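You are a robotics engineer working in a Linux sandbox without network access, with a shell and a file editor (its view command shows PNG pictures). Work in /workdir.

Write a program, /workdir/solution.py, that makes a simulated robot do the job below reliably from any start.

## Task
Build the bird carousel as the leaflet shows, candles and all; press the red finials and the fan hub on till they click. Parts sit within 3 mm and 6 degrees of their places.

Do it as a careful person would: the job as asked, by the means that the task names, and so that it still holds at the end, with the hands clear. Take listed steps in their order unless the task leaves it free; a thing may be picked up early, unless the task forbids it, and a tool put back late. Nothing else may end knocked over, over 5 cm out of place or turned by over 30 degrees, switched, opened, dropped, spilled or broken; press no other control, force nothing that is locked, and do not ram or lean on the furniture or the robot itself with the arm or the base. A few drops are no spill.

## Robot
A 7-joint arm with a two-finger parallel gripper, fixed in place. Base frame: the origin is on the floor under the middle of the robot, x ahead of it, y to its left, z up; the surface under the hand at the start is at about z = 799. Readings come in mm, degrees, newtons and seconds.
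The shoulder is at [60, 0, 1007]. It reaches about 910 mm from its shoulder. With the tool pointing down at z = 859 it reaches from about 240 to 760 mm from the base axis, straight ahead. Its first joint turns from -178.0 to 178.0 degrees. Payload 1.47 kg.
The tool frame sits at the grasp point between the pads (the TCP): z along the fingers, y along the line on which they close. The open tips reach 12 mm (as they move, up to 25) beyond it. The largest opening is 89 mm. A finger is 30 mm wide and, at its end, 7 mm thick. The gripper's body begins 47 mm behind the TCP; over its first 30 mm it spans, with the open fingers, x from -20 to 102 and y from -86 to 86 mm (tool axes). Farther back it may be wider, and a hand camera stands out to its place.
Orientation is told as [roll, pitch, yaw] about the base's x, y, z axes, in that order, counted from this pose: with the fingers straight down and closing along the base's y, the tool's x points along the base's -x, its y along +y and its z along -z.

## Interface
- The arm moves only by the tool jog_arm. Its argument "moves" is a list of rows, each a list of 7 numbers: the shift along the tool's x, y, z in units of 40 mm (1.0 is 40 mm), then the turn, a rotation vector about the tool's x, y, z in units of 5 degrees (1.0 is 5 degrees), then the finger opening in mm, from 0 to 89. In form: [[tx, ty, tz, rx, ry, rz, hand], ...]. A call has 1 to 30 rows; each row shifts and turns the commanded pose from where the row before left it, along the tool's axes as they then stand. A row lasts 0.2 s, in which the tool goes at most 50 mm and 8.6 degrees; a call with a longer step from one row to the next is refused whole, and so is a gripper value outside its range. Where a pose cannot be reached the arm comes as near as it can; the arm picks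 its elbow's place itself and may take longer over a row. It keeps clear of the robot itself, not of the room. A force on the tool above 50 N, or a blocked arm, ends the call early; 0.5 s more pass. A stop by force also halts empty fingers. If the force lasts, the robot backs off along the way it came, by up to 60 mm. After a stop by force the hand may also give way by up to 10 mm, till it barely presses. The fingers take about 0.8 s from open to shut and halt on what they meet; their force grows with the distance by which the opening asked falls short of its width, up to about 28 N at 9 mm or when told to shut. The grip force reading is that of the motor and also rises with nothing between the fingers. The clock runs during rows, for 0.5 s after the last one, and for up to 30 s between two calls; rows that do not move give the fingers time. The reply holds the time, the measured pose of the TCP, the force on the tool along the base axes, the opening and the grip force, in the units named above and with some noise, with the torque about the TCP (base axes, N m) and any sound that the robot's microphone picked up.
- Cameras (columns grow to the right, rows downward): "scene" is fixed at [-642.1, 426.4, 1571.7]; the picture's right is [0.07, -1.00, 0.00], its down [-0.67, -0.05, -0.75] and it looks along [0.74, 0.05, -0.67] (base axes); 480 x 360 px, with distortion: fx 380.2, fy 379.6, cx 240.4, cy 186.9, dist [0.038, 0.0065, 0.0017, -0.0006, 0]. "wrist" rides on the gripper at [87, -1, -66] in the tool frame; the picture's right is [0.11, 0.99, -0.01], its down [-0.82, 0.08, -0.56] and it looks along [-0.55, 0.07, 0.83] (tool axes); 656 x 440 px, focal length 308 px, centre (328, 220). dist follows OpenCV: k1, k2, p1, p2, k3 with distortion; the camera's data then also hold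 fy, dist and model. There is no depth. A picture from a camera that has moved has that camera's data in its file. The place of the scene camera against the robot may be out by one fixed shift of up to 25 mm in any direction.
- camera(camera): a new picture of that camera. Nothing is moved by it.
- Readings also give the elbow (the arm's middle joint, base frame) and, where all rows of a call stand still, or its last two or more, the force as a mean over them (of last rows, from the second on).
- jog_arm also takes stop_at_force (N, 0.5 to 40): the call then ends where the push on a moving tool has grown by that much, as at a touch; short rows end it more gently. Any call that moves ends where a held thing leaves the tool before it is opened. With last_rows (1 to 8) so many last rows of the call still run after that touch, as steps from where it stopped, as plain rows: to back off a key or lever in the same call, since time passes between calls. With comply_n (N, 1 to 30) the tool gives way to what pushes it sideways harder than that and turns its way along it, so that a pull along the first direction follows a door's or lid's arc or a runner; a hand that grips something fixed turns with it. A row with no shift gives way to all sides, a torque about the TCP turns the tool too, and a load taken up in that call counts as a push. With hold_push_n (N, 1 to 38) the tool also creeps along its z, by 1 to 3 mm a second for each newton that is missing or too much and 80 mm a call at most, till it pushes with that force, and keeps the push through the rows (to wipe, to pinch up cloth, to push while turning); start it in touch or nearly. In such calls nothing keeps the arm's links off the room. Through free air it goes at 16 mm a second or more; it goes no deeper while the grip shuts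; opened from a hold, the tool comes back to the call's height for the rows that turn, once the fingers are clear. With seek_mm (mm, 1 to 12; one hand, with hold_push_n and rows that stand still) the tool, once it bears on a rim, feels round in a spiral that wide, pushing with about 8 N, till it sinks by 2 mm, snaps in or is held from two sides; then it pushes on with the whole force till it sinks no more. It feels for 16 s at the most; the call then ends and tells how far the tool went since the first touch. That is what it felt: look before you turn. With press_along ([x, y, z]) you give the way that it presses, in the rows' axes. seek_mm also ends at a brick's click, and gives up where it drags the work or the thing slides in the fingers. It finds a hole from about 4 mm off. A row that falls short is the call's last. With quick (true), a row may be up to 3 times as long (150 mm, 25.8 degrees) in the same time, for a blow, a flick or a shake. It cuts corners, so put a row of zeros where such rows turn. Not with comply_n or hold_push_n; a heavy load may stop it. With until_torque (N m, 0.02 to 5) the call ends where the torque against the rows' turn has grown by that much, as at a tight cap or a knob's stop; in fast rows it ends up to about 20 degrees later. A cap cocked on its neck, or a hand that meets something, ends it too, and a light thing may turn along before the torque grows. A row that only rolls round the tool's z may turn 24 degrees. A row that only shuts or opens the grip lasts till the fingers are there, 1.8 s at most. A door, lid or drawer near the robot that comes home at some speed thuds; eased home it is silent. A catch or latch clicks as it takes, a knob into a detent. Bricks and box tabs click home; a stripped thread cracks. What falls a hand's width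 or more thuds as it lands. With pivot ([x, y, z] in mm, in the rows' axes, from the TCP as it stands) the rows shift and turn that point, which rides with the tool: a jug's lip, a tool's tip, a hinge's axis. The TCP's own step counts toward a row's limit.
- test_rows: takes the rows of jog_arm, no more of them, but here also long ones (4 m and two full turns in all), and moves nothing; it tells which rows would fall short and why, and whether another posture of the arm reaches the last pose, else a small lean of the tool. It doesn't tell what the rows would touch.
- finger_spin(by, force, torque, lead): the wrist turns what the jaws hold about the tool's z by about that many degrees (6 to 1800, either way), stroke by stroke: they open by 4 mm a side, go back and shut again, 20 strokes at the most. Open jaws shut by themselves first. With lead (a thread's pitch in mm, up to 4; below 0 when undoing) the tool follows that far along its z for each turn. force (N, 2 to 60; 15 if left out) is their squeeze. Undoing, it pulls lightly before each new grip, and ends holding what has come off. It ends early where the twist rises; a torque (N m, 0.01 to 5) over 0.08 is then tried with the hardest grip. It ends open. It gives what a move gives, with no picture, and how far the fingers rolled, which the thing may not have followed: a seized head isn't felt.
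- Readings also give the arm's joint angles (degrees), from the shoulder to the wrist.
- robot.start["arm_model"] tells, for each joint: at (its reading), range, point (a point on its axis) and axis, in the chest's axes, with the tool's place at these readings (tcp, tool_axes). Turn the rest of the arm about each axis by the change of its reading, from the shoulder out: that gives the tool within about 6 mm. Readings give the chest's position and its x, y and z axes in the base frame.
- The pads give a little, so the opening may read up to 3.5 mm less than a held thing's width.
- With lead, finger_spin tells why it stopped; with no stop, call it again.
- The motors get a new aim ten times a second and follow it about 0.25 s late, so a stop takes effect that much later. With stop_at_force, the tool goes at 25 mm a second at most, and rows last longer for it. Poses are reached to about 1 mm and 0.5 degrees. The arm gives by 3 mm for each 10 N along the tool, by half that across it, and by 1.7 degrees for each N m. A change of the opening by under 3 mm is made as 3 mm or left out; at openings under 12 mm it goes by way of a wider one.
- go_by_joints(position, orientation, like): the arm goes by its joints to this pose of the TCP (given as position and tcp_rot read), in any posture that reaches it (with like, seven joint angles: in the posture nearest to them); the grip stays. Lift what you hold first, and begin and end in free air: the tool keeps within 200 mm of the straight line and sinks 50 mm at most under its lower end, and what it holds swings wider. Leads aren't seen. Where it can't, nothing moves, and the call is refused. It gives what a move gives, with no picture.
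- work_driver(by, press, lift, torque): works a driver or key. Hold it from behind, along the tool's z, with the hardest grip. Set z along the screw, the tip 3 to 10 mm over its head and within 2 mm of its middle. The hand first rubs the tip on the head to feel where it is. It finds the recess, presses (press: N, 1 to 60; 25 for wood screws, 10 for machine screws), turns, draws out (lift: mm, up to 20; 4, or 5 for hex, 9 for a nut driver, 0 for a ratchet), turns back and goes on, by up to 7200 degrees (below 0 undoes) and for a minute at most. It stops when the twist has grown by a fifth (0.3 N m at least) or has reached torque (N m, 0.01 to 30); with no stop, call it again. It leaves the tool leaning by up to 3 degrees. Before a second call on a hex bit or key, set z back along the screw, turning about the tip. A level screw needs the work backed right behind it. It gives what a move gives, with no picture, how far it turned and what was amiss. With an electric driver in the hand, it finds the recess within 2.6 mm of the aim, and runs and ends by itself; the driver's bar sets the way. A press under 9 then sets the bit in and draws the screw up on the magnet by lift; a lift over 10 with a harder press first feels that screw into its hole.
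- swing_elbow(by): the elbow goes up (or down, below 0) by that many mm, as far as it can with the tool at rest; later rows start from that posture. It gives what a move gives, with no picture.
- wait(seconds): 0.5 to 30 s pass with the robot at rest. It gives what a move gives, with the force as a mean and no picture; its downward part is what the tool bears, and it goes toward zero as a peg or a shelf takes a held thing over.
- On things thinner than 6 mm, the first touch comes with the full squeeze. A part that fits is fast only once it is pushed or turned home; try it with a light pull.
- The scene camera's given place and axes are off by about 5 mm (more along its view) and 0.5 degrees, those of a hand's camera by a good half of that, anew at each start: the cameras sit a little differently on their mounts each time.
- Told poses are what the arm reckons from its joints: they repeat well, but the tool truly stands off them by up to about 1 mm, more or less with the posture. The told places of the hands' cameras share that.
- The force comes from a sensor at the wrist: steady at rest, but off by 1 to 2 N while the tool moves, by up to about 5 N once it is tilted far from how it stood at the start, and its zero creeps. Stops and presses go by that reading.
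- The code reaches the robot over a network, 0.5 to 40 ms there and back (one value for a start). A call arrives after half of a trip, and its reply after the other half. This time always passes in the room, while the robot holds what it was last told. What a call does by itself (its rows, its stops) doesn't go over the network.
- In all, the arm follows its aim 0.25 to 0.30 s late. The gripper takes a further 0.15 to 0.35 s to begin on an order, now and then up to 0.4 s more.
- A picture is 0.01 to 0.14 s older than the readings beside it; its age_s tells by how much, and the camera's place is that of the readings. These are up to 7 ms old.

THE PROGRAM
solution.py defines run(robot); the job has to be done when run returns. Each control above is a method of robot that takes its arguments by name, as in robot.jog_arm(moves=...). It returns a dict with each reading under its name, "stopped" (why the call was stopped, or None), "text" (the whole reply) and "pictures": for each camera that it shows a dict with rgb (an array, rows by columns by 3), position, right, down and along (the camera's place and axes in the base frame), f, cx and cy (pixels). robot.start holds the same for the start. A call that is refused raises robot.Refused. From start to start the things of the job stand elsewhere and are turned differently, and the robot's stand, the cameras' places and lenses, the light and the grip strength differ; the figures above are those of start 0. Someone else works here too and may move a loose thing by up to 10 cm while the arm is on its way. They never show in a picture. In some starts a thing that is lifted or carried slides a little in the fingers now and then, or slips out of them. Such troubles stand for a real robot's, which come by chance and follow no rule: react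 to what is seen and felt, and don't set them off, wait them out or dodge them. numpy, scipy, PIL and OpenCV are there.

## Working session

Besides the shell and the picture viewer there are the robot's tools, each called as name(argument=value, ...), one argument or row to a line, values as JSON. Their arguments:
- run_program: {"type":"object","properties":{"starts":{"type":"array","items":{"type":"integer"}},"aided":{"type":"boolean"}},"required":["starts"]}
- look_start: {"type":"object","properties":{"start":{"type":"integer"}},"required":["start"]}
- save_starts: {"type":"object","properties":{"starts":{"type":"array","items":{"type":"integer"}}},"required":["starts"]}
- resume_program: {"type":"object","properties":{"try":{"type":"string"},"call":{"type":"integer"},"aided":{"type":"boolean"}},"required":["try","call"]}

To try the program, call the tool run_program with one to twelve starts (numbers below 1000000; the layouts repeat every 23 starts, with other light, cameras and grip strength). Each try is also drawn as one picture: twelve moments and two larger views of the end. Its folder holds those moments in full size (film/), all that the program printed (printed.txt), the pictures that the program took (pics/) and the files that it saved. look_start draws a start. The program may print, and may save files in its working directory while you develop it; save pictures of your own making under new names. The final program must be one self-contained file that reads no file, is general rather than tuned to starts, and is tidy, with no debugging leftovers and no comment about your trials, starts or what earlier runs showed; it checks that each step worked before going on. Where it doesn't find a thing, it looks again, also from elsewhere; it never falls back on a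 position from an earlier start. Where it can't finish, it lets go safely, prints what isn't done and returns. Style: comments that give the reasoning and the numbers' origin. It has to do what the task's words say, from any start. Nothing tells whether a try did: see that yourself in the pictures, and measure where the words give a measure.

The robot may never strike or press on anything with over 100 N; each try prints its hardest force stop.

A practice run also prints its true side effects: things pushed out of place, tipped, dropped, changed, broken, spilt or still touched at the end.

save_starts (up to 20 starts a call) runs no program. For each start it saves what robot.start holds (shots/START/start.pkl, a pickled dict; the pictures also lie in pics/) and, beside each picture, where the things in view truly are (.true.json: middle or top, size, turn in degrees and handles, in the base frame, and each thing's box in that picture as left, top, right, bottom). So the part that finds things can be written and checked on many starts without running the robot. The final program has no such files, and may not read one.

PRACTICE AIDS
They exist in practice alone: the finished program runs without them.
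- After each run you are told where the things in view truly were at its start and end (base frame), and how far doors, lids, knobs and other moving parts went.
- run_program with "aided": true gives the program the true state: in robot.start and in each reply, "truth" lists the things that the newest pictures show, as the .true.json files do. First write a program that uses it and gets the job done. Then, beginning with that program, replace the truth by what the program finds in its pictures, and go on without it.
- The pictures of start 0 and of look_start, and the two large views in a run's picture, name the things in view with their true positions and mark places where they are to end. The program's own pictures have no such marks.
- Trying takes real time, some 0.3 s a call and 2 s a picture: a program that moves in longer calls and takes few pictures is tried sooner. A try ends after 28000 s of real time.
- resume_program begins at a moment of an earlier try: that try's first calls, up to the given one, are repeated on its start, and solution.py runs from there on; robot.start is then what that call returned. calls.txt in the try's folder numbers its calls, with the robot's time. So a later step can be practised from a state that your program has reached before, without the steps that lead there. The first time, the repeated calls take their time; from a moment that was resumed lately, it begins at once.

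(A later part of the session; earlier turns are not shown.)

run_program(
  starts=[58,50,55,69,56,60],
  aided=true,
)

```text
start 58: the program ran to its end; ended at 1282 s after 585 calls; force stops 0; side effects: none; picture: runs/046_start58/film.png
truly, at the start (base frame, mm): carousel turntable middle [356.0, 261.0, 876.0], turned -87.0 degrees; little blue bird middle [565.0, 133.0, 813.0], turned -22.0 degrees; little blue bird middle [519.0, 341.0, 813.0], turned -141.0 degrees; turned pillar middle [440.0, 229.0, 863.0], turned -57.0 degrees; turned pillar middle [479.0, 199.0, 863.0], turned 84.0 degrees; bridge bar middle [289.0, 107.0, 799.0], turned -46.0 degrees; fan vane middle [-68.0, 501.0, 815.0], turned 126.0 degrees; fan vane middle [-8.0, 544.0, 815.0], turned 126.0 degrees; fan vane middle [52.0, 587.0, 815.0], turned 126.0 degrees; fan vane middle [21.0, 366.0, 805.0], turned 51.0 degrees; fan vane middle [119.0, 570.0, 805.0], turned 129.0 degrees; fan vane middle [120.0, 493.0, 815.0], turned -54.0 degrees; little red candle middle [411.0, 189.0, 827.0], turned -151.0 degrees; little red candle middle [450.0, 160.0, 827.0], turned -24.0 degrees; little red candle middle [489.0, 130.0, 827.0], turned -90.0 degrees; little red candle middle [519.0, 169.0, 827.0], turned 110.0 degrees
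truly, at the end (base frame, mm): carousel turntable middle [209.0, 350.0, 890.0], turned -172.0 degrees; little blue bird middle [500.0, 1.0, 813.0], turned -154.0 degrees; little blue bird middle [214.0, 321.0, 857.0], turned 8.0 degrees; turned pillar middle [440.0, 229.0, 863.0], turned -57.0 degrees; turned pillar middle [479.0, 199.0, 863.0], turned 84.0 degrees; bridge bar middle [289.0, 107.0, 799.0], turned -46.0 degrees; fan vane middle [-68.0, 501.0, 815.0], turned 126.0 degrees; fan vane middle [-8.0, 544.0, 815.0], turned 126.0 degrees; fan vane middle [52.0, 587.0, 815.0], turned 126.0 degrees; fan vane middle [21.0, 366.0, 805.0], turned 51.0 degrees; fan vane middle [119.0, 570.0, 805.0], turned 129.0 degrees; fan vane middle [120.0, 493.0, 815.0], turned -54.0 degrees; little red candle middle [411.0, 189.0, 827.0], turned -151.0 degrees; little red candle middle [450.0, 160.0, 827.0], turned -24.0 degrees; little red candle middle [489.0, 130.0, 827.0], turned -90.0 degrees; little red candle middle [519.0, 169.0, 827.0], turned 110.0 degrees
todo {'bird': 1, 'candle': 4, 'pillar': 2, 'bridge': 1, 'finial': 2, 'hub': 1, 'vane': 6} [585, 1282.2]

start 50: the program ran to its end; ended at 1649 s after 1038 calls; force stops 0; side effects: none; picture: runs/046_start50/film.png
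truly, at the start (base frame, mm): carousel turntable middle [742.0, 261.0, 890.0], turned -107.0 degrees; little blue bird middle [668.0, 39.0, 830.0], turned 119.0 degrees; little blue bird middle [588.0, 318.0, 830.0], turned 80.0 degrees; turned pillar middle [562.0, 233.0, 882.0], turned -73.0 degrees; turned pillar middle [597.0, 195.0, 882.0], turned 122.0 degrees; bridge bar middle [469.0, 131.0, 815.0], turned -76.0 degrees; fan vane middle [22.0, 423.0, 825.0], turned -22.0 degrees; fan vane middle [105.0, 530.0, 832.0], turned 127.0 degrees; fan vane middle [129.0, 594.0, 816.0], turned 15.0 degrees; fan vane middle [255.0, 591.0, 821.0], turned 125.0 degrees; fan vane middle [334.0, 477.0, 816.0], turned 126.0 degrees; fan vane middle [240.0, 479.0, 832.0], turned -53.0 degrees; little red candle middle [524.0, 198.0, 844.0], turned 122.0 degrees; little red candle middle [559.0, 160.0, 844.0], turned -94.0 degrees; little red candle middle [594.0, 122.0, 844.0], turned -72.0 degrees; little red candle middle [632.0, 157.0, 844.0], turned -90.0 degrees
truly, at the end (base frame, mm): carousel turntable middle [330.0, 342.0, 910.0], turned -52.0 degrees; little blue bird middle [306.0, 323.0, 876.0], turned -52.0 degrees; little blue bird middle [355.0, 362.0, 876.0], turned 130.0 degrees; turned pillar middle [286.0, 395.0, 897.0], turned -100.0 degrees; turned pillar middle [374.0, 289.0, 897.0], turned -44.0 degrees; bridge bar middle [330.0, 342.0, 950.0], turned 130.0 degrees; fan vane middle [366.0, 297.0, 998.0], turned -52.0 degrees; fan vane middle [351.0, 395.0, 998.0], turned 68.0 degrees; fan vane middle [387.0, 350.0, 998.0], turned 8.0 degrees; fan vane middle [309.0, 289.0, 998.0], turned -112.0 degrees; fan vane middle [295.0, 387.0, 998.0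], turned 128.0 degrees; fan vane middle [274.0, 334.0, 998.0], turned -172.0 degrees; little red candle middle [342.0, 411.0, 859.0], turned -3.0 degrees; little red candle middle [317.0, 272.0, 860.0], turned -23.0 degrees; little red candle middle [259.0, 342.0, 860.0], turned -163.0 degrees; little red candle middle [401.0, 341.0, 859.0], turned -61.0 degrees
todo {} [1038, 1648.8]

start 55: the program ran to its end; ended at 1970 s after 1263 calls; force stops 0; side effects: none; picture: runs/046_start55/film.png
truly, at the start (base frame, mm): carousel turntable middle [745.0, 125.0, 881.0], turned -122.0 degrees; little blue bird middle [646.0, 349.0, 826.0], turned -143.0 degrees; little blue bird middle [522.0, 29.0, 826.0], turned 70.0 degrees; turned pillar middle [567.0, 260.0, 874.0], turned -97.0 degrees; turned pillar middle [594.0, 220.0, 874.0], turned 5.0 degrees; bridge bar middle [482.0, 166.0, 812.0], turned -64.0 degrees; fan vane middle [117.0, 526.0, 827.0], turned 140.0 degrees; fan vane middle [273.0, 266.0, 813.0], turned -66.0 degrees; fan vane middle [300.0, 575.0, 828.0], turned 103.0 degrees; fan vane middle [249.0, 509.0, 827.0], turned -40.0 degrees; fan vane middle [118.0, 443.0, 813.0], turned 107.0 degrees; little red candle middle [528.0, 233.0, 839.0], turned 34.0 degrees; little red candle middle [554.0, 194.0, 839.0], turned 51.0 degrees; little red candle middle [581.0, 155.0, 839.0], turned 135.0 degrees; little red candle middle [620.0, 181.0, 839.0], turned -127.0 degrees; red finial middle [559.0, -23.0, 816.0], turned -145.0 degrees
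truly, at the end (base frame, mm): carousel turntable middle [372.0, 414.0, 900.0], turned -99.0 degrees; little blue bird middle [401.0, 410.0, 868.0], turned 79.0 degrees; little blue bird middle [344.0, 418.0, 868.0], turned -96.0 degrees; turned pillar middle [379.0, 477.0, 888.0], turned 9.0 degrees; turned pillar middle [364.0, 351.0, 888.0], turned -112.0 degrees; bridge bar middle [372.0, 414.0, 936.0], turned 83.0 degrees; fan vane middle [413.0, 381.0, 981.0], turned -39.0 degrees; fan vane middle [323.0, 395.0, 981.0], turned -159.0 degrees; fan vane middle [364.0, 362.0, 981.0], turned -99.0 degrees; fan vane middle [380.0, 466.0, 981.0], turned 81.0 degrees; fan vane middle [331.0, 447.0, 981.0], turned 141.0 degrees; fan vane middle [421.0, 433.0, 981.0], turned 21.0 degrees; little red candle middle [316.0, 378.0, 853.0], turned 49.0 degrees; little red candle middle [416.0, 366.0, 853.0], turned 120.0 degrees; little red candle middle [327.0, 462.0, 853.0], turned 50.0 degrees; little red candle middle [427.0, 449.0, 854.0], turned -58.0 degrees
todo {} [1263, 1969.8]

start 69: the program ran to its end; ended at 1090 s after 734 calls; force stops 0; side effects: none; picture: runs/046_start69/film.png
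truly, at the start (base frame, mm): carousel turntable middle [662.0, 262.0, 869.0], turned 67.0 degrees; little blue bird middle [595.0, 49.0, 817.0], turned 48.0 degrees; little blue bird middle [497.0, -47.0, 817.0], turned -32.0 degrees; turned pillar middle [495.0, 187.0, 863.0], turned -178.0 degrees; turned pillar middle [525.0, 154.0, 863.0], turned -35.0 degrees; bridge bar middle [371.0, 41.0, 804.0], turned -43.0 degrees; fan vane middle [22.0, 454.0, 819.0], turned 138.0 degrees; fan vane middle [67.0, 504.0, 819.0], turned 138.0 degrees; fan vane middle [112.0, 554.0, 819.0], turned 138.0 degrees; fan vane middle [77.0, 362.0, 814.0], turned 0.0 degrees; fan vane middle [146.0, 434.0, 819.0], turned -42.0 degrees; fan vane middle [223.0, 432.0, 805.0], turned 61.0 degrees; little red candle middle [462.0, 158.0, 830.0], turned -119.0 degrees; little red candle middle [492.0, 124.0, 830.0], turned 21.0 degrees; little red candle middle [521.0, 91.0, 830.0], turned 58.0 degrees; little red candle middle [555.0, 120.0, 830.0], turned 87.0 degrees
truly, at the end (base frame, mm): carousel turntable middle [257.0, 277.0, 887.0], turned 163.0 degrees; little blue bird middle [265.0, 303.0, 857.0], turned 162.0 degrees; little blue bird middle [249.0, 251.0, 857.0], turned -18.0 degrees; turned pillar middle [314.0, 259.0, 876.0], turned -116.0 degrees; turned pillar middle [200.0, 295.0, 876.0], turned -3.0 degrees; bridge bar middle [257.0, 277.0, 922.0], turned -18.0 degrees; fan vane middle [267.0, 229.0, 964.0], turned -78.0 degrees; fan vane middle [293.0, 311.0, 964.0], turned 42.0 degrees; fan vane middle [210.0, 292.0, 964.0], turned 162.0 degrees; fan vane middle [304.0, 262.0, 964.0], turned -18.0 degrees; fan vane middle [246.0, 325.0, 964.0], turned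 102.0 degrees; fan vane middle [220.0, 244.0, 964.0], turned -138.0 degrees; little red candle middle [280.0, 220.0, 843.0], turned -46.0 degrees; little red candle middle [309.0, 310.0, 843.0], turned 158.0 degrees; little red candle middle [233.0, 333.0, 843.0], turned -126.0 degrees; little red candle middle [204.0, 244.0, 843.0], turned -130.0 degrees
todo {} [734, 1089.7]

start 56: the program ran to its end; ended at 1648 s after 1080 calls; force stops 0; side effects: none; picture: runs/046_start56/film.png
truly, at the start (base frame, mm): carousel turntable middle [489.0, 256.0, 882.0], turned -93.0 degrees; little blue bird middle [737.0, 298.0, 824.0], turned 147.0 degrees; little blue bird middle [656.0, 46.0, 824.0], turned 170.0 degrees; turned pillar middle [566.0, 220.0, 871.0], turned 44.0 degrees; turned pillar middle [601.0, 190.0, 871.0], turned -106.0 degrees; bridge bar middle [453.0, 151.0, 810.0], turned 126.0 degrees; fan vane middle [61.0, 524.0, 816.0], turned -53.0 degrees; fan vane middle [441.0, 478.0, 811.0], turned 144.0 degrees; fan vane middle [215.0, 626.0, 826.0], turned 123.0 degrees; fan vane middle [181.0, 450.0, 814.0], turned 34.0 degrees; fan vane middle [216.0, 497.0, 826.0], turned -57.0 degrees; fan vane middle [309.0, 538.0, 811.0], turned -146.0 degrees; little red candle middle [536.0, 185.0, 837.0], turned -75.0 degrees; little red candle middle [570.0, 155.0, 837.0], turned 80.0 degrees; little red candle middle [605.0, 125.0, 837.0], turned -163.0 degrees; little red candle middle [635.0, 159.0, 837.0], turned -6.0 degrees
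truly, at the end (base frame, mm): carousel turntable middle [361.0, 349.0, 896.0], turned -77.0 degrees; little blue bird middle [334.0, 342.0, 865.0], turned -79.0 degrees; little blue bird middle [388.0, 356.0, 865.0], turned 102.0 degrees; turned pillar middle [377.0, 289.0, 884.0], turned -134.0 degrees; turned pillar middle [346.0, 408.0, 884.0], turned -24.0 degrees; bridge bar middle [362.0, 349.0, 931.0], turned 105.0 degrees; fan vane middle [399.0, 384.0, 975.0], turned 43.0 degrees; fan vane middle [372.0, 299.0, 978.0], turned -77.0 degrees; fan vane middle [350.0, 399.0, 975.0], turned 103.0 degrees; fan vane middle [324.0, 314.0, 975.0], turned -137.0 degrees; fan vane middle [313.0, 364.0, 975.0], turned 163.0 degrees; fan vane middle [410.0, 334.0, 975.0], turned -17.0 degrees; little red candle middle [398.0, 401.0, 851.0], turned 134.0 degrees; little red candle middle [419.0, 322.0, 850.0], turned 154.0 degrees; little red candle middle [304.0, 375.0, 850.0], turned 103.0 degrees; little red candle middle [325.0, 296.0, 850.0], turned -66.0 degrees
todo {} [1080, 1648.0]

start 60: the program ran to its end; ended at 1500 s after 969 calls; force stops 0; side effects: none; picture: runs/046_start60/film.png
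truly, at the start (base frame, mm): carousel turntable middle [673.0, -17.0, 881.0], turned -92.0 degrees; little blue bird middle [516.0, 154.0, 824.0], turned -93.0 degrees; little blue bird middle [559.0, 387.0, 824.0], turned 157.0 degrees; turned pillar middle [593.0, 245.0, 874.0], turned -21.0 degrees; turned pillar middle [632.0, 214.0, 874.0], turned 4.0 degrees; bridge bar middle [456.0, 119.0, 809.0], turned -54.0 degrees; fan vane middle [110.0, 554.0, 825.0], turned 127.0 degrees; fan vane middle [256.0, 343.0, 810.0], turned -63.0 degrees; fan vane middle [227.0, 643.0, 825.0], turned 127.0 degrees; fan vane middle [180.0, 461.0, 825.0], turned -53.0 degrees; fan vane middle [239.0, 506.0, 825.0], turned -53.0 degrees; fan vane middle [319.0, 546.0, 820.0], turned 91.0 degrees; little red candle middle [563.0, 206.0, 838.0], turned 73.0 degrees; little red candle middle [601.0, 176.0, 838.0], turned 124.0 degrees; little red candle middle [640.0, 145.0, 838.0], turned 168.0 degrees; little red candle middle [670.0, 184.0, 838.0], turned -48.0 degrees
truly, at the end (base frame, mm): carousel turntable middle [421.0, 408.0, 900.0], turned -72.0 degrees; little blue bird middle [394.0, 399.0, 868.0], turned -73.0 degrees; little blue bird middle [449.0, 418.0, 868.0], turned 107.0 degrees; turned pillar middle [403.0, 471.0, 888.0], turned 139.0 degrees; turned pillar middle [441.0, 346.0, 888.0], turned 54.0 degrees; bridge bar middle [421.0, 409.0, 938.0], turned 107.0 degrees; fan vane middle [368.0, 420.0, 984.0], turned 167.0 degrees; fan vane middle [438.0, 357.0, 984.0], turned -73.0 degrees; fan vane middle [458.0, 448.0, 984.0], turned 47.0 degrees; fan vane middle [405.0, 460.0, 984.0], turned 107.0 degrees; fan vane middle [384.0, 369.0, 984.0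], turned -133.0 degrees; fan vane middle [474.0, 396.0, 984.0], turned -13.0 degrees; little red candle middle [385.0, 352.0, 852.0], turned 103.0 degrees; little red candle middle [484.0, 382.0, 853.0], turned -159.0 degrees; little red candle middle [360.0, 435.0, 852.0], turned 97.0 degrees; little red candle middle [458.0, 465.0, 852.0], turned 163.0 degrees
todo {} [969, 1499.8]
```

```bash
cd /workdir && cat dev/ev.sh && dev/ev.sh 046_start58 | tail -60
```

```text
#!/bin/bash
# ev.sh run [from to] : main events
awk -F'[][ ]' -v a=${2:-0} -v b=${3:-99999} '/^\[/ && ($2>=a && $2<=b) || /Error/' /workdir/runs/$1/log.txt | grep -E "TROUBLE|Traceback|Error|INSPECT|thud|pop|SLID|shove end${P:+|$P}" | sed 's/  */ /g; s/\[ /[/g' | cut -c1-${W:-130} | uniq
[165 331s] INSPECT []
```

```bash
cd /workdir; wc -l src/*.py; ls runs 2>/dev/null | tail; ls
```

```text
   232 src/a_geom.py
   154 src/b_kit.py
   265 src/c_vision.py
   260 src/d_find.py
   180 src/e_arm.py
   216 src/f_plan.py
   435 src/g_bench.py
   488 src/h_job.py
  2230 total
045_start27
045_start29
045_start35
045_start46
046_start50
046_start55
046_start56
046_start58
046_start60
046_start69
__pycache__
dev
pics
runs
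shots
solution.py
src
start0
tmp
```

```bash
cd /workdir && cat runs/046_start58/printed.txt | head -20; sed 's/  */ /g; s/\[ /[/g' runs/046_start58/log.txt | cut -c1-150 | awk -F'[][ ]' '$2<=170' | head -150
```

```text
todo {'bird': 1, 'candle': 4, 'pillar': 2, 'bridge': 1, 'finial': 2, 'hub': 1, 'vane': 6} [585, 1282.2]
[30 28s] calibrate 6 [209.34 349.29 793.94] z[0. 0. 1.] yaw 7.3 scale 1.0253 [-0.93 0.2 -0.62] [0.09 -0.2 0.03] match 0.62
[30 28s] search turntable r600 1.9s ['0.73 [356. 261. 876.] t0']
[30 28s] search candle r600 0.9s ['0.59 [489. 130. 828.] t0', '0.58 [411. 189. 827.] t0', '0.52 [519. 169. 827.] t0', '0.48 [450. 160. 828.] t1']
[30 28s] search pillar r120 0.6s ['0.67 [479. 199. 864.] t0', '0.63 [440. 229. 864.] t0']
[30 28s] calibrate 3 [209.12 348.75 793.92] z[0. 0. 1.] yaw 7.3 scale 1.0243 [-0.29 0. -0.08] [-0.03 -0.29 0.03] match 0.61
[30 28s] search turntable r600 1.8s ['0.73 [355. 261. 876.] t0']
[30 28s] search bird r600 0.5s ['0.66 [565. 132. 814.] t0', '0.66 [519. 340. 814.] t0']
[30 28s] search candle r600 1.0s ['0.60 [489. 130. 828.] t0', '0.60 [410. 189. 827.] t0', '0.53 [518. 169. 827.] t0', '0.49 [449. 160. 828.] t0']
[30 28s] search pillar r120 0.6s ['0.67 [479. 199. 864.] t0', '0.63 [440. 228. 864.] t0']
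[30 28s] search bridge r600 0.9s ['0.91 [289. 107. 800.] t0']
[30 28s] search finial r600 1.4s ['0.84 [418. 102. 804.] t90', '0.72 [502. 295. 804.] t90']
[30 28s] search hub r600 0.7s ['0.88 [323. 167. 803.] t0']
[30 28s] search vane r600 7.0s ['0.83 [120. 493. 816.] t0', '0.82 [21. 366. 806.] t171', '0.79 [119. 570. 805.] t8', '0.79 [-68. 500. 816.] t1', '0.76
[30 28s] SNAP
[30 28s] PLAN 0.3s seat grasp [0. 0. 168.89] z[0. 0. -1.] yaw 180.0 w 6.0 costs 0.0 0.0 -0.0 lean 0 0 open 18 [41. -14. 0. 132. 0. 63. 111.] [67. -18.
[36 59s] refit turntable m 0.78 d [0.04 0.13 -0.13] r [-0.1 -0.03 -1.1 ] -> [355.43 261.09 798.76] z[0. 0. 1.] yaw 4.3
[36 59s] match turntable m 0.74 d [-0.03 0.12 -0.07] r [0.01 0. 0. ] -> [355.39 261.23 798.68] z[0. 0. 1.] yaw 4.3
[36 59s] reach spare 4.68
[38 64s] took turntable gap 6.0 width 6.0 off [0.25 0.14 0.84]
[40 66s] held turntable m 0.82 gap 6.0 foot [0.33 -0.87 -0.01] r [0.38 0.14 -0.21] 
[47 80s] held turntable m 0.88 gap 6.0 foot [0.14 0.41 -0.17] r [-0.21 0.01 0.04] 
[47 80s] refit base m 0.90 d [-0.18 0.06 0.31] r [-0.01 0.01 0.01] -> [208.94 348.81 794.22] z[0. 0. 1.] yaw 7.3
[47 80s] refit base m 0.90 d [-0. -0. 0.06] r [-0.01 0.01 -0. ] -> [208.93 348.81 794.28] z[0. 0. 1.] yaw 7.3
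[47 80s] match base m 0.91 d [-0.04 -0.12 0.01] r [-0.04 0.12 0.02] -> [208.86 348.68 794.29] z[0. 0. 1.] yaw 7.4
[47 80s] refit base m 0.90 d [-0. -0. 0.02] r [-0. 0.01 0. ] -> [208.92 348.81 794.3 ] z[0. 0. 1.] yaw 7.4
[47 80s] match base m 0.91 d [-0.03 -0.12 -0.01] r [-0.04 0.1 0.01] -> [208.86 348.68 794.29] z[0. 0. 1.] yaw 7.4
[51 88s] lower turntable 0 [0. 0.] before [0.02 0.05 16.51] after [0.69 0.67 0.81] entry 13.3
[52 88s] short 0.8083176125826412
[55 92s] refit base m 0.91 d [-0.03 0.28 -0.02] r [-0. 0.01 -0.02] -> [208.89 349.08 794.28] z[0. 0. 1.] yaw 7.3
[55 92s] refit base m 0.91 d [0. -0. -0.01] r [-0. 0.01 -0. ] -> [208.89 349.08 794.27] z[0. 0. 1.] yaw 7.3
[55 92s] refit turntable m 0.82 d [0.42 0.47 0.11] r [-0.01 0.07 -0.65] -> [209.24 349.55 812.81] z[0. 0. 1.] yaw 7.7
[55 92s] seated turntable [0.38 0.42 0.11] [0. 0.07 0.35]
[55 92s] SNAP
[55 92s] PLAN none 1.0s
[55 92s] PLAN 0.5s ASIDE grasp [6.02 0. 38.68] z[0. 0. -1.] yaw 0.0 w 17.2 costs 0.2 1.6 1.6 lean 0 0 open 10 [14. 20. 0. 114. -0. 46. 36.] [14. 20. 0
[55 92s] PLAN 1.9s ASIDE grasp [6.02 0. 38.68] z[0. 0. -1.] yaw 0.0 w 17.2 costs 0.2 1.6 0.0 lean 0 2 open 10 [14. 20. 0. 114. -0. 46. 36.] [1. 5. 0. 
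[61 131s] refit bird m 0.76 d [0.71 -0.1 -0.23] r [-0.15 -0.34 -0.43] -> [564.81 132.16 794.08] z[-0.01 0. 1. ] yaw -22.1
[61 131s] refit bird m 0.76 d [0.75 0.01 -0.24] r [-0.16 -0.32 9.54] -> [564.8 132.17 794.07] z[-0.01 0. 1. ] yaw -22.2
[61 131s] refit bird m 0.77 d [0.68 -0.2 -0.22] r [-0.14 -0.34 -10.4 ] -> [564.8 132.16 794.08] z[-0.01 0. 1. ] yaw -22.1
[61 131s] refit bird m 0.76 d [0.81 0.06 -0.23] r [-0.2 -0.33 19.36] -> [564.81 132.14 794.07] z[-0.01 0. 1. ] yaw -22.4
[61 131s] refit bird m 0.76 d [0.67 -0.31 -0.23] r [-0.11 -0.34 -20.37] -> [564.8 132.15 794.07] z[-0.01 0. 1. ] yaw -22.1
[61 131s] match bird m 0.76 d [0.11 0.03 0.04] r [-0.02 -0.03 -0.09] -> [564.92 132.18 794.12] z[-0.01 0. 1. ] yaw -22.2
[61 131s] reach spare 0.52
[63 136s] took bird gap 17.2 width 17.2 off [-1.43 0.72 0.28]
[65 138s] held bird m 0.70 gap 17.2 foot [-0.16 -0.41 -0.24] r [1.36 -0.08 0.02] 
[65 138s] SNAP
[88 173s] search bird r60 1.4s ['0.74 [501. -1. 814.] t1']
[88 173s] SNAP
[88 173s] PLAN none 0.5s
[88 173s] PLAN 0.4s ASIDE grasp [-2.55 0. 48.77] z[0.18 -0. -0.98] yaw 90.0 w 44.9 costs 1.0 1.2 1.2 lean 11 11 open 18 [37. 36. 0. 86. -1. 69. 88.] [
[88 173s] PLAN 1.9s ASIDE grasp [-2.55 0. 48.77] z[0.18 -0. -0.98] yaw 90.0 w 44.9 costs 1.0 1.2 0.1 lean 11 9 open 18 [37. 36. 0. 86. -1. 69. 88.] [-
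[95 214s] refit bird m 0.81 d [0.81 0.32 0.04] r [-0.28 0.04 0.1 ] -> [519.71 340.64 794.46] z[0.01 0.01 1. ] yaw -140.4
[95 214s] refit bird m 0.80 d [0.86 0.23 0.04] r [-0.23 0.1 10.07] -> [519.71 340.64 794.46] z[0. 0.01 1. ] yaw -140.4
[95 214s] refit bird m 0.80 d [0.73 0.39 0.05] r [-0.31 0.04 -9.85] -> [519.68 340.64 794.47] z[0.01 0.01 1. ] yaw -140.3
[95 214s] refit bird m 0.80 d [0.91 0.14 0.03] r [-0.22 0.11 20.04] -> [519.74 340.64 794.45] z[0. 0.01 1. ] yaw -140.4
[95 214s] refit bird m 0.80 d [0.65 0.46 0.05] r [-0.35 -0.03 -19.82] -> [519.69 340.65 794.47] z[0.01 0.01 1. ] yaw -140.3
[95 214s] match bird m 0.81 d [0.03 0.08 0.09] r [-0.14 0. 0.04] -> [519.74 340.67 794.55] z[0.01 0.01 1. ] yaw -140.3
[95 214s] reach spare 0.74
[97 219s] took bird gap 44.8 width 44.9 off [-0.07 -0.54 -0.21]
[99 221s] held bird m 0.75 gap 44.8 foot [0.04 -0.19 -0.06] r [0.26 -0.02 0.12] 
[99 221s] SNAP
[121 259s] search bird r60 1.1s ['0.77 [640. -101. 814.] t1']
[121 259s] SNAP
[121 259s] PLAN 4.7s seat grasp [-18.94 0. 33.11] z[0.5 0. -0.87] yaw 180.0 w 17.2 costs 3.4 0.8 2.3 lean 31 30 open 10 [-13. 22. 0. 113. 25. 68. 36.]
[121 259s] PLAN 3.9s seat grasp [-18.94 0. 33.11] z[0.5 0. -0.87] yaw 180.0 w 17.2 costs 3.4 0.7 2.3 lean 31 30 open 18 [-14. 21. 0. 121. 56. 24. 91.]
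[127 278s] refit bird m 0.77 d [-0.87 -0.01 -0.3 ] r [-0.36 0.12 -0.23] -> [638.23 -100.99 793.79] z[-0. -0.01 1. ] yaw 26.5
[127 278s] refit bird m 0.77 d [-0.92 0.09 -0.3 ] r [-0.37 0.09 9.69] -> [638.2 -100.98 793.79] z[-0. -0.01 1. ] yaw 26.4
[127 278s] refit bird m 0.76 d [-0.8 -0.1 -0.31] r [-0.32 0.14 -10.12] -> [638.26 -101. 793.78] z[-0.01 -0.01 1. ] yaw 26.6
[127 278s] refit bird m 0.76 d [-0.95 0.21 -0.3 ] r [-0.42 0.07 19.67] -> [638.17 -100.98 793.79] z[-0. -0.01 1. ] yaw 26.4
[127 278s] refit bird m 0.76 d [-0.72 -0.18 -0.32] r [-0.26 0.16 -20.05] -> [638.29 -101. 793.78] z[-0.01 -0.01 1. ] yaw 26.7
[127 278s] match bird m 0.75 d [0.1 0. 0.04] r [-0.14 0.07 -0.06] -> [638.31 -101.04 793.83] z[-0. -0. 1.] yaw 26.4
[127 278s] reach spare 1.22
[129 284s] took bird gap 17.2 width 17.2 off [-0.21 -0.86 0.45]
[131 286s] held bird m 0.81 gap 17.2 foot [-0.09 0. -0.1 ] r [0.14 0.02 0.05] 
[141 301s] held bird m 0.82 gap 17.2 foot [-0.03 -0.03 0.02] r [0.08 -0.08 -0.02] 
[141 301s] refit base m 0.82 d [-0.19 -0.16 -0.3 ] r [0.01 0.07 0.05] -> [208.68 348.92 793.97] z[0. 0. 1.] yaw 7.4
[141 301s] refit turntable m 0.83 d [-0.1 0.02 0.54] r [-0.12 0.04 1.02] -> [208.9 349.24 813.06] z[0. 0. 1.] yaw 7.7
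[141 301s] match turntable m 0.88 d [0.05 -0.1 0.13] r [0.03 0.05 -0.06] -> [208.88 349.18 813.19] z[0.01 0. 1. ] yaw 7.7
[141 301s] refit turntable m 0.83 d [-0.03 -0.01 0.09] r [-0.02 0.06 0.2 ] -> [208.79 349.2 813.15] z[0.01 0. 1. ] yaw 7.9
[141 301s] match turntable m 0.88 d [0.08 -0.09 0.06] r [0.04 0. -0.11] -> [208.86 349.17 813.2 ] z[0.01 0. 1. ] yaw 7.8
[143 306s] lower bird 0 [0. 0.] before [0.15 -0.3 12.19] after [0.15 0.3 0.39] entry 9.5
[144 307s] short 0.19274198101743423
[147 311s] refit base m 0.88 d [-0.09 0.27 -0.21] r [0.02 -0.02 0.01] -> [208.6 349.2 793.76] z[0. -0. 1.] yaw 7.4
[147 311s] refit turntable m 0.89 d [-0.06 -0.07 0.03] r [0.02 0. 0.32] -> [208.63 349.43 812.96] z[0.01 0. 1. ] yaw 8.0
[147 311s] refit bird m 0.81 d [-0.04 0.3 0.09] r [-0.16 -0.13 -0.43] -> [212.9 320.32 837.68] z[0. 0.01 1. ] yaw 7.6
[147 311s] refit bird m 0.79 d [0.01 0.42 0.1 ] r [-0.21 -0.04 8.81] -> [212.94 320.32 837.68] z[0. 0.01 1. ] yaw 6.8
[147 311s] refit bird m 0.80 d [-0.06 0.17 0.07] r [-0.1 -0.17 -9.78] -> [212.86 320.32 837.65] z[0. 0. 1.] yaw 8.2
[147 311s] refit bird m 0.55 d [0.1 0.52 0.07] r [-0.22 0.05 11.75] -> [212.98 320.37 837.65] z[0.01 0.01 1. ] yaw -0.2
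[147 311s] refit bird m 0.75 d [0.06 0.02 0.04] r [0.03 -0.06 -18.49] -> [212.9 320.31 837.62] z[0. 0. 1.] yaw 9.5
[147 311s] seated bird [0.04 0.25 0.09] [-0.17 -0.1 -0.43]
[165 331s] refit base m 0.89 d [0.65 -0.28 -0.34] r [-0.03 -0.02 -0.07] -> [209.25 348.91 793.42] z[0. 0. 1.] yaw 7.3
[165 331s] refit turntable m 0.84 d [-0.15 -0.03 -0.03] r [0.19 -0.19 0.17] -> [209.39 349.37 812.59] z[0. -0. 1.] yaw 8.2
[165 331s] seated turntable [0.17 0.44 0.74] [0.05 -0.03 0.87]
[165 331s] refit bird m 0.73 d [-0.18 -0.13 0.19] r [0.07 -0.22 -0.14] -> [213.55 320.1 837.43] z[-0.01 0. 1. ] yaw 7.6
[165 331s] refit bird m 0.72 d [-0.17 -0.03 0.19] r [0. -0.18 9.57] -> [213.55 320.08 837.44] z[-0.01 0. 1. ] yaw 7.3
[165 331s] refit bird m 0.73 d [-0.14 -0.22 0.2 ] r [0.11 -0.25 -9.74] -> [213.56 320.12 837.44] z[-0.01 0. 1. ] yaw 8.0
[165 331s] refit bird m 0.72 d [-0.07 -0.28 0.24] r [0.11 -0.28 -18.9 ] -> [213.6 320.13 837.49] z[-0.01 0. 1. ] yaw 8.9
[165 331s] seated bird [-0.06 0.17 0.29] [-0.12 -0.35 -0.17]
[165 331s] INSPECT []
[165 331s] SNAP
[165 331s] PLAN none 5.0s
[165 331s] PLAN 0.0s ASIDE grasp [1.02 0. 38.68] z[0. 0. -1.] yaw 180.0 w 17.2 costs 0.0 0.0 0.0 lean 1 1 open 18 [-0. 7. 0. 133. 1. 40. 62.] [-0. 7. 
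[165 331s] PLAN 1.9s ASIDE grasp [1.02 0. 38.68] z[0. 0. -1.] yaw 180.0 w 17.2 costs 0.0 0.0 0.0 lean 1 2 open 18 [-0. 7. 0. 133. 1. 40. 62.] [1. 7. 0
```

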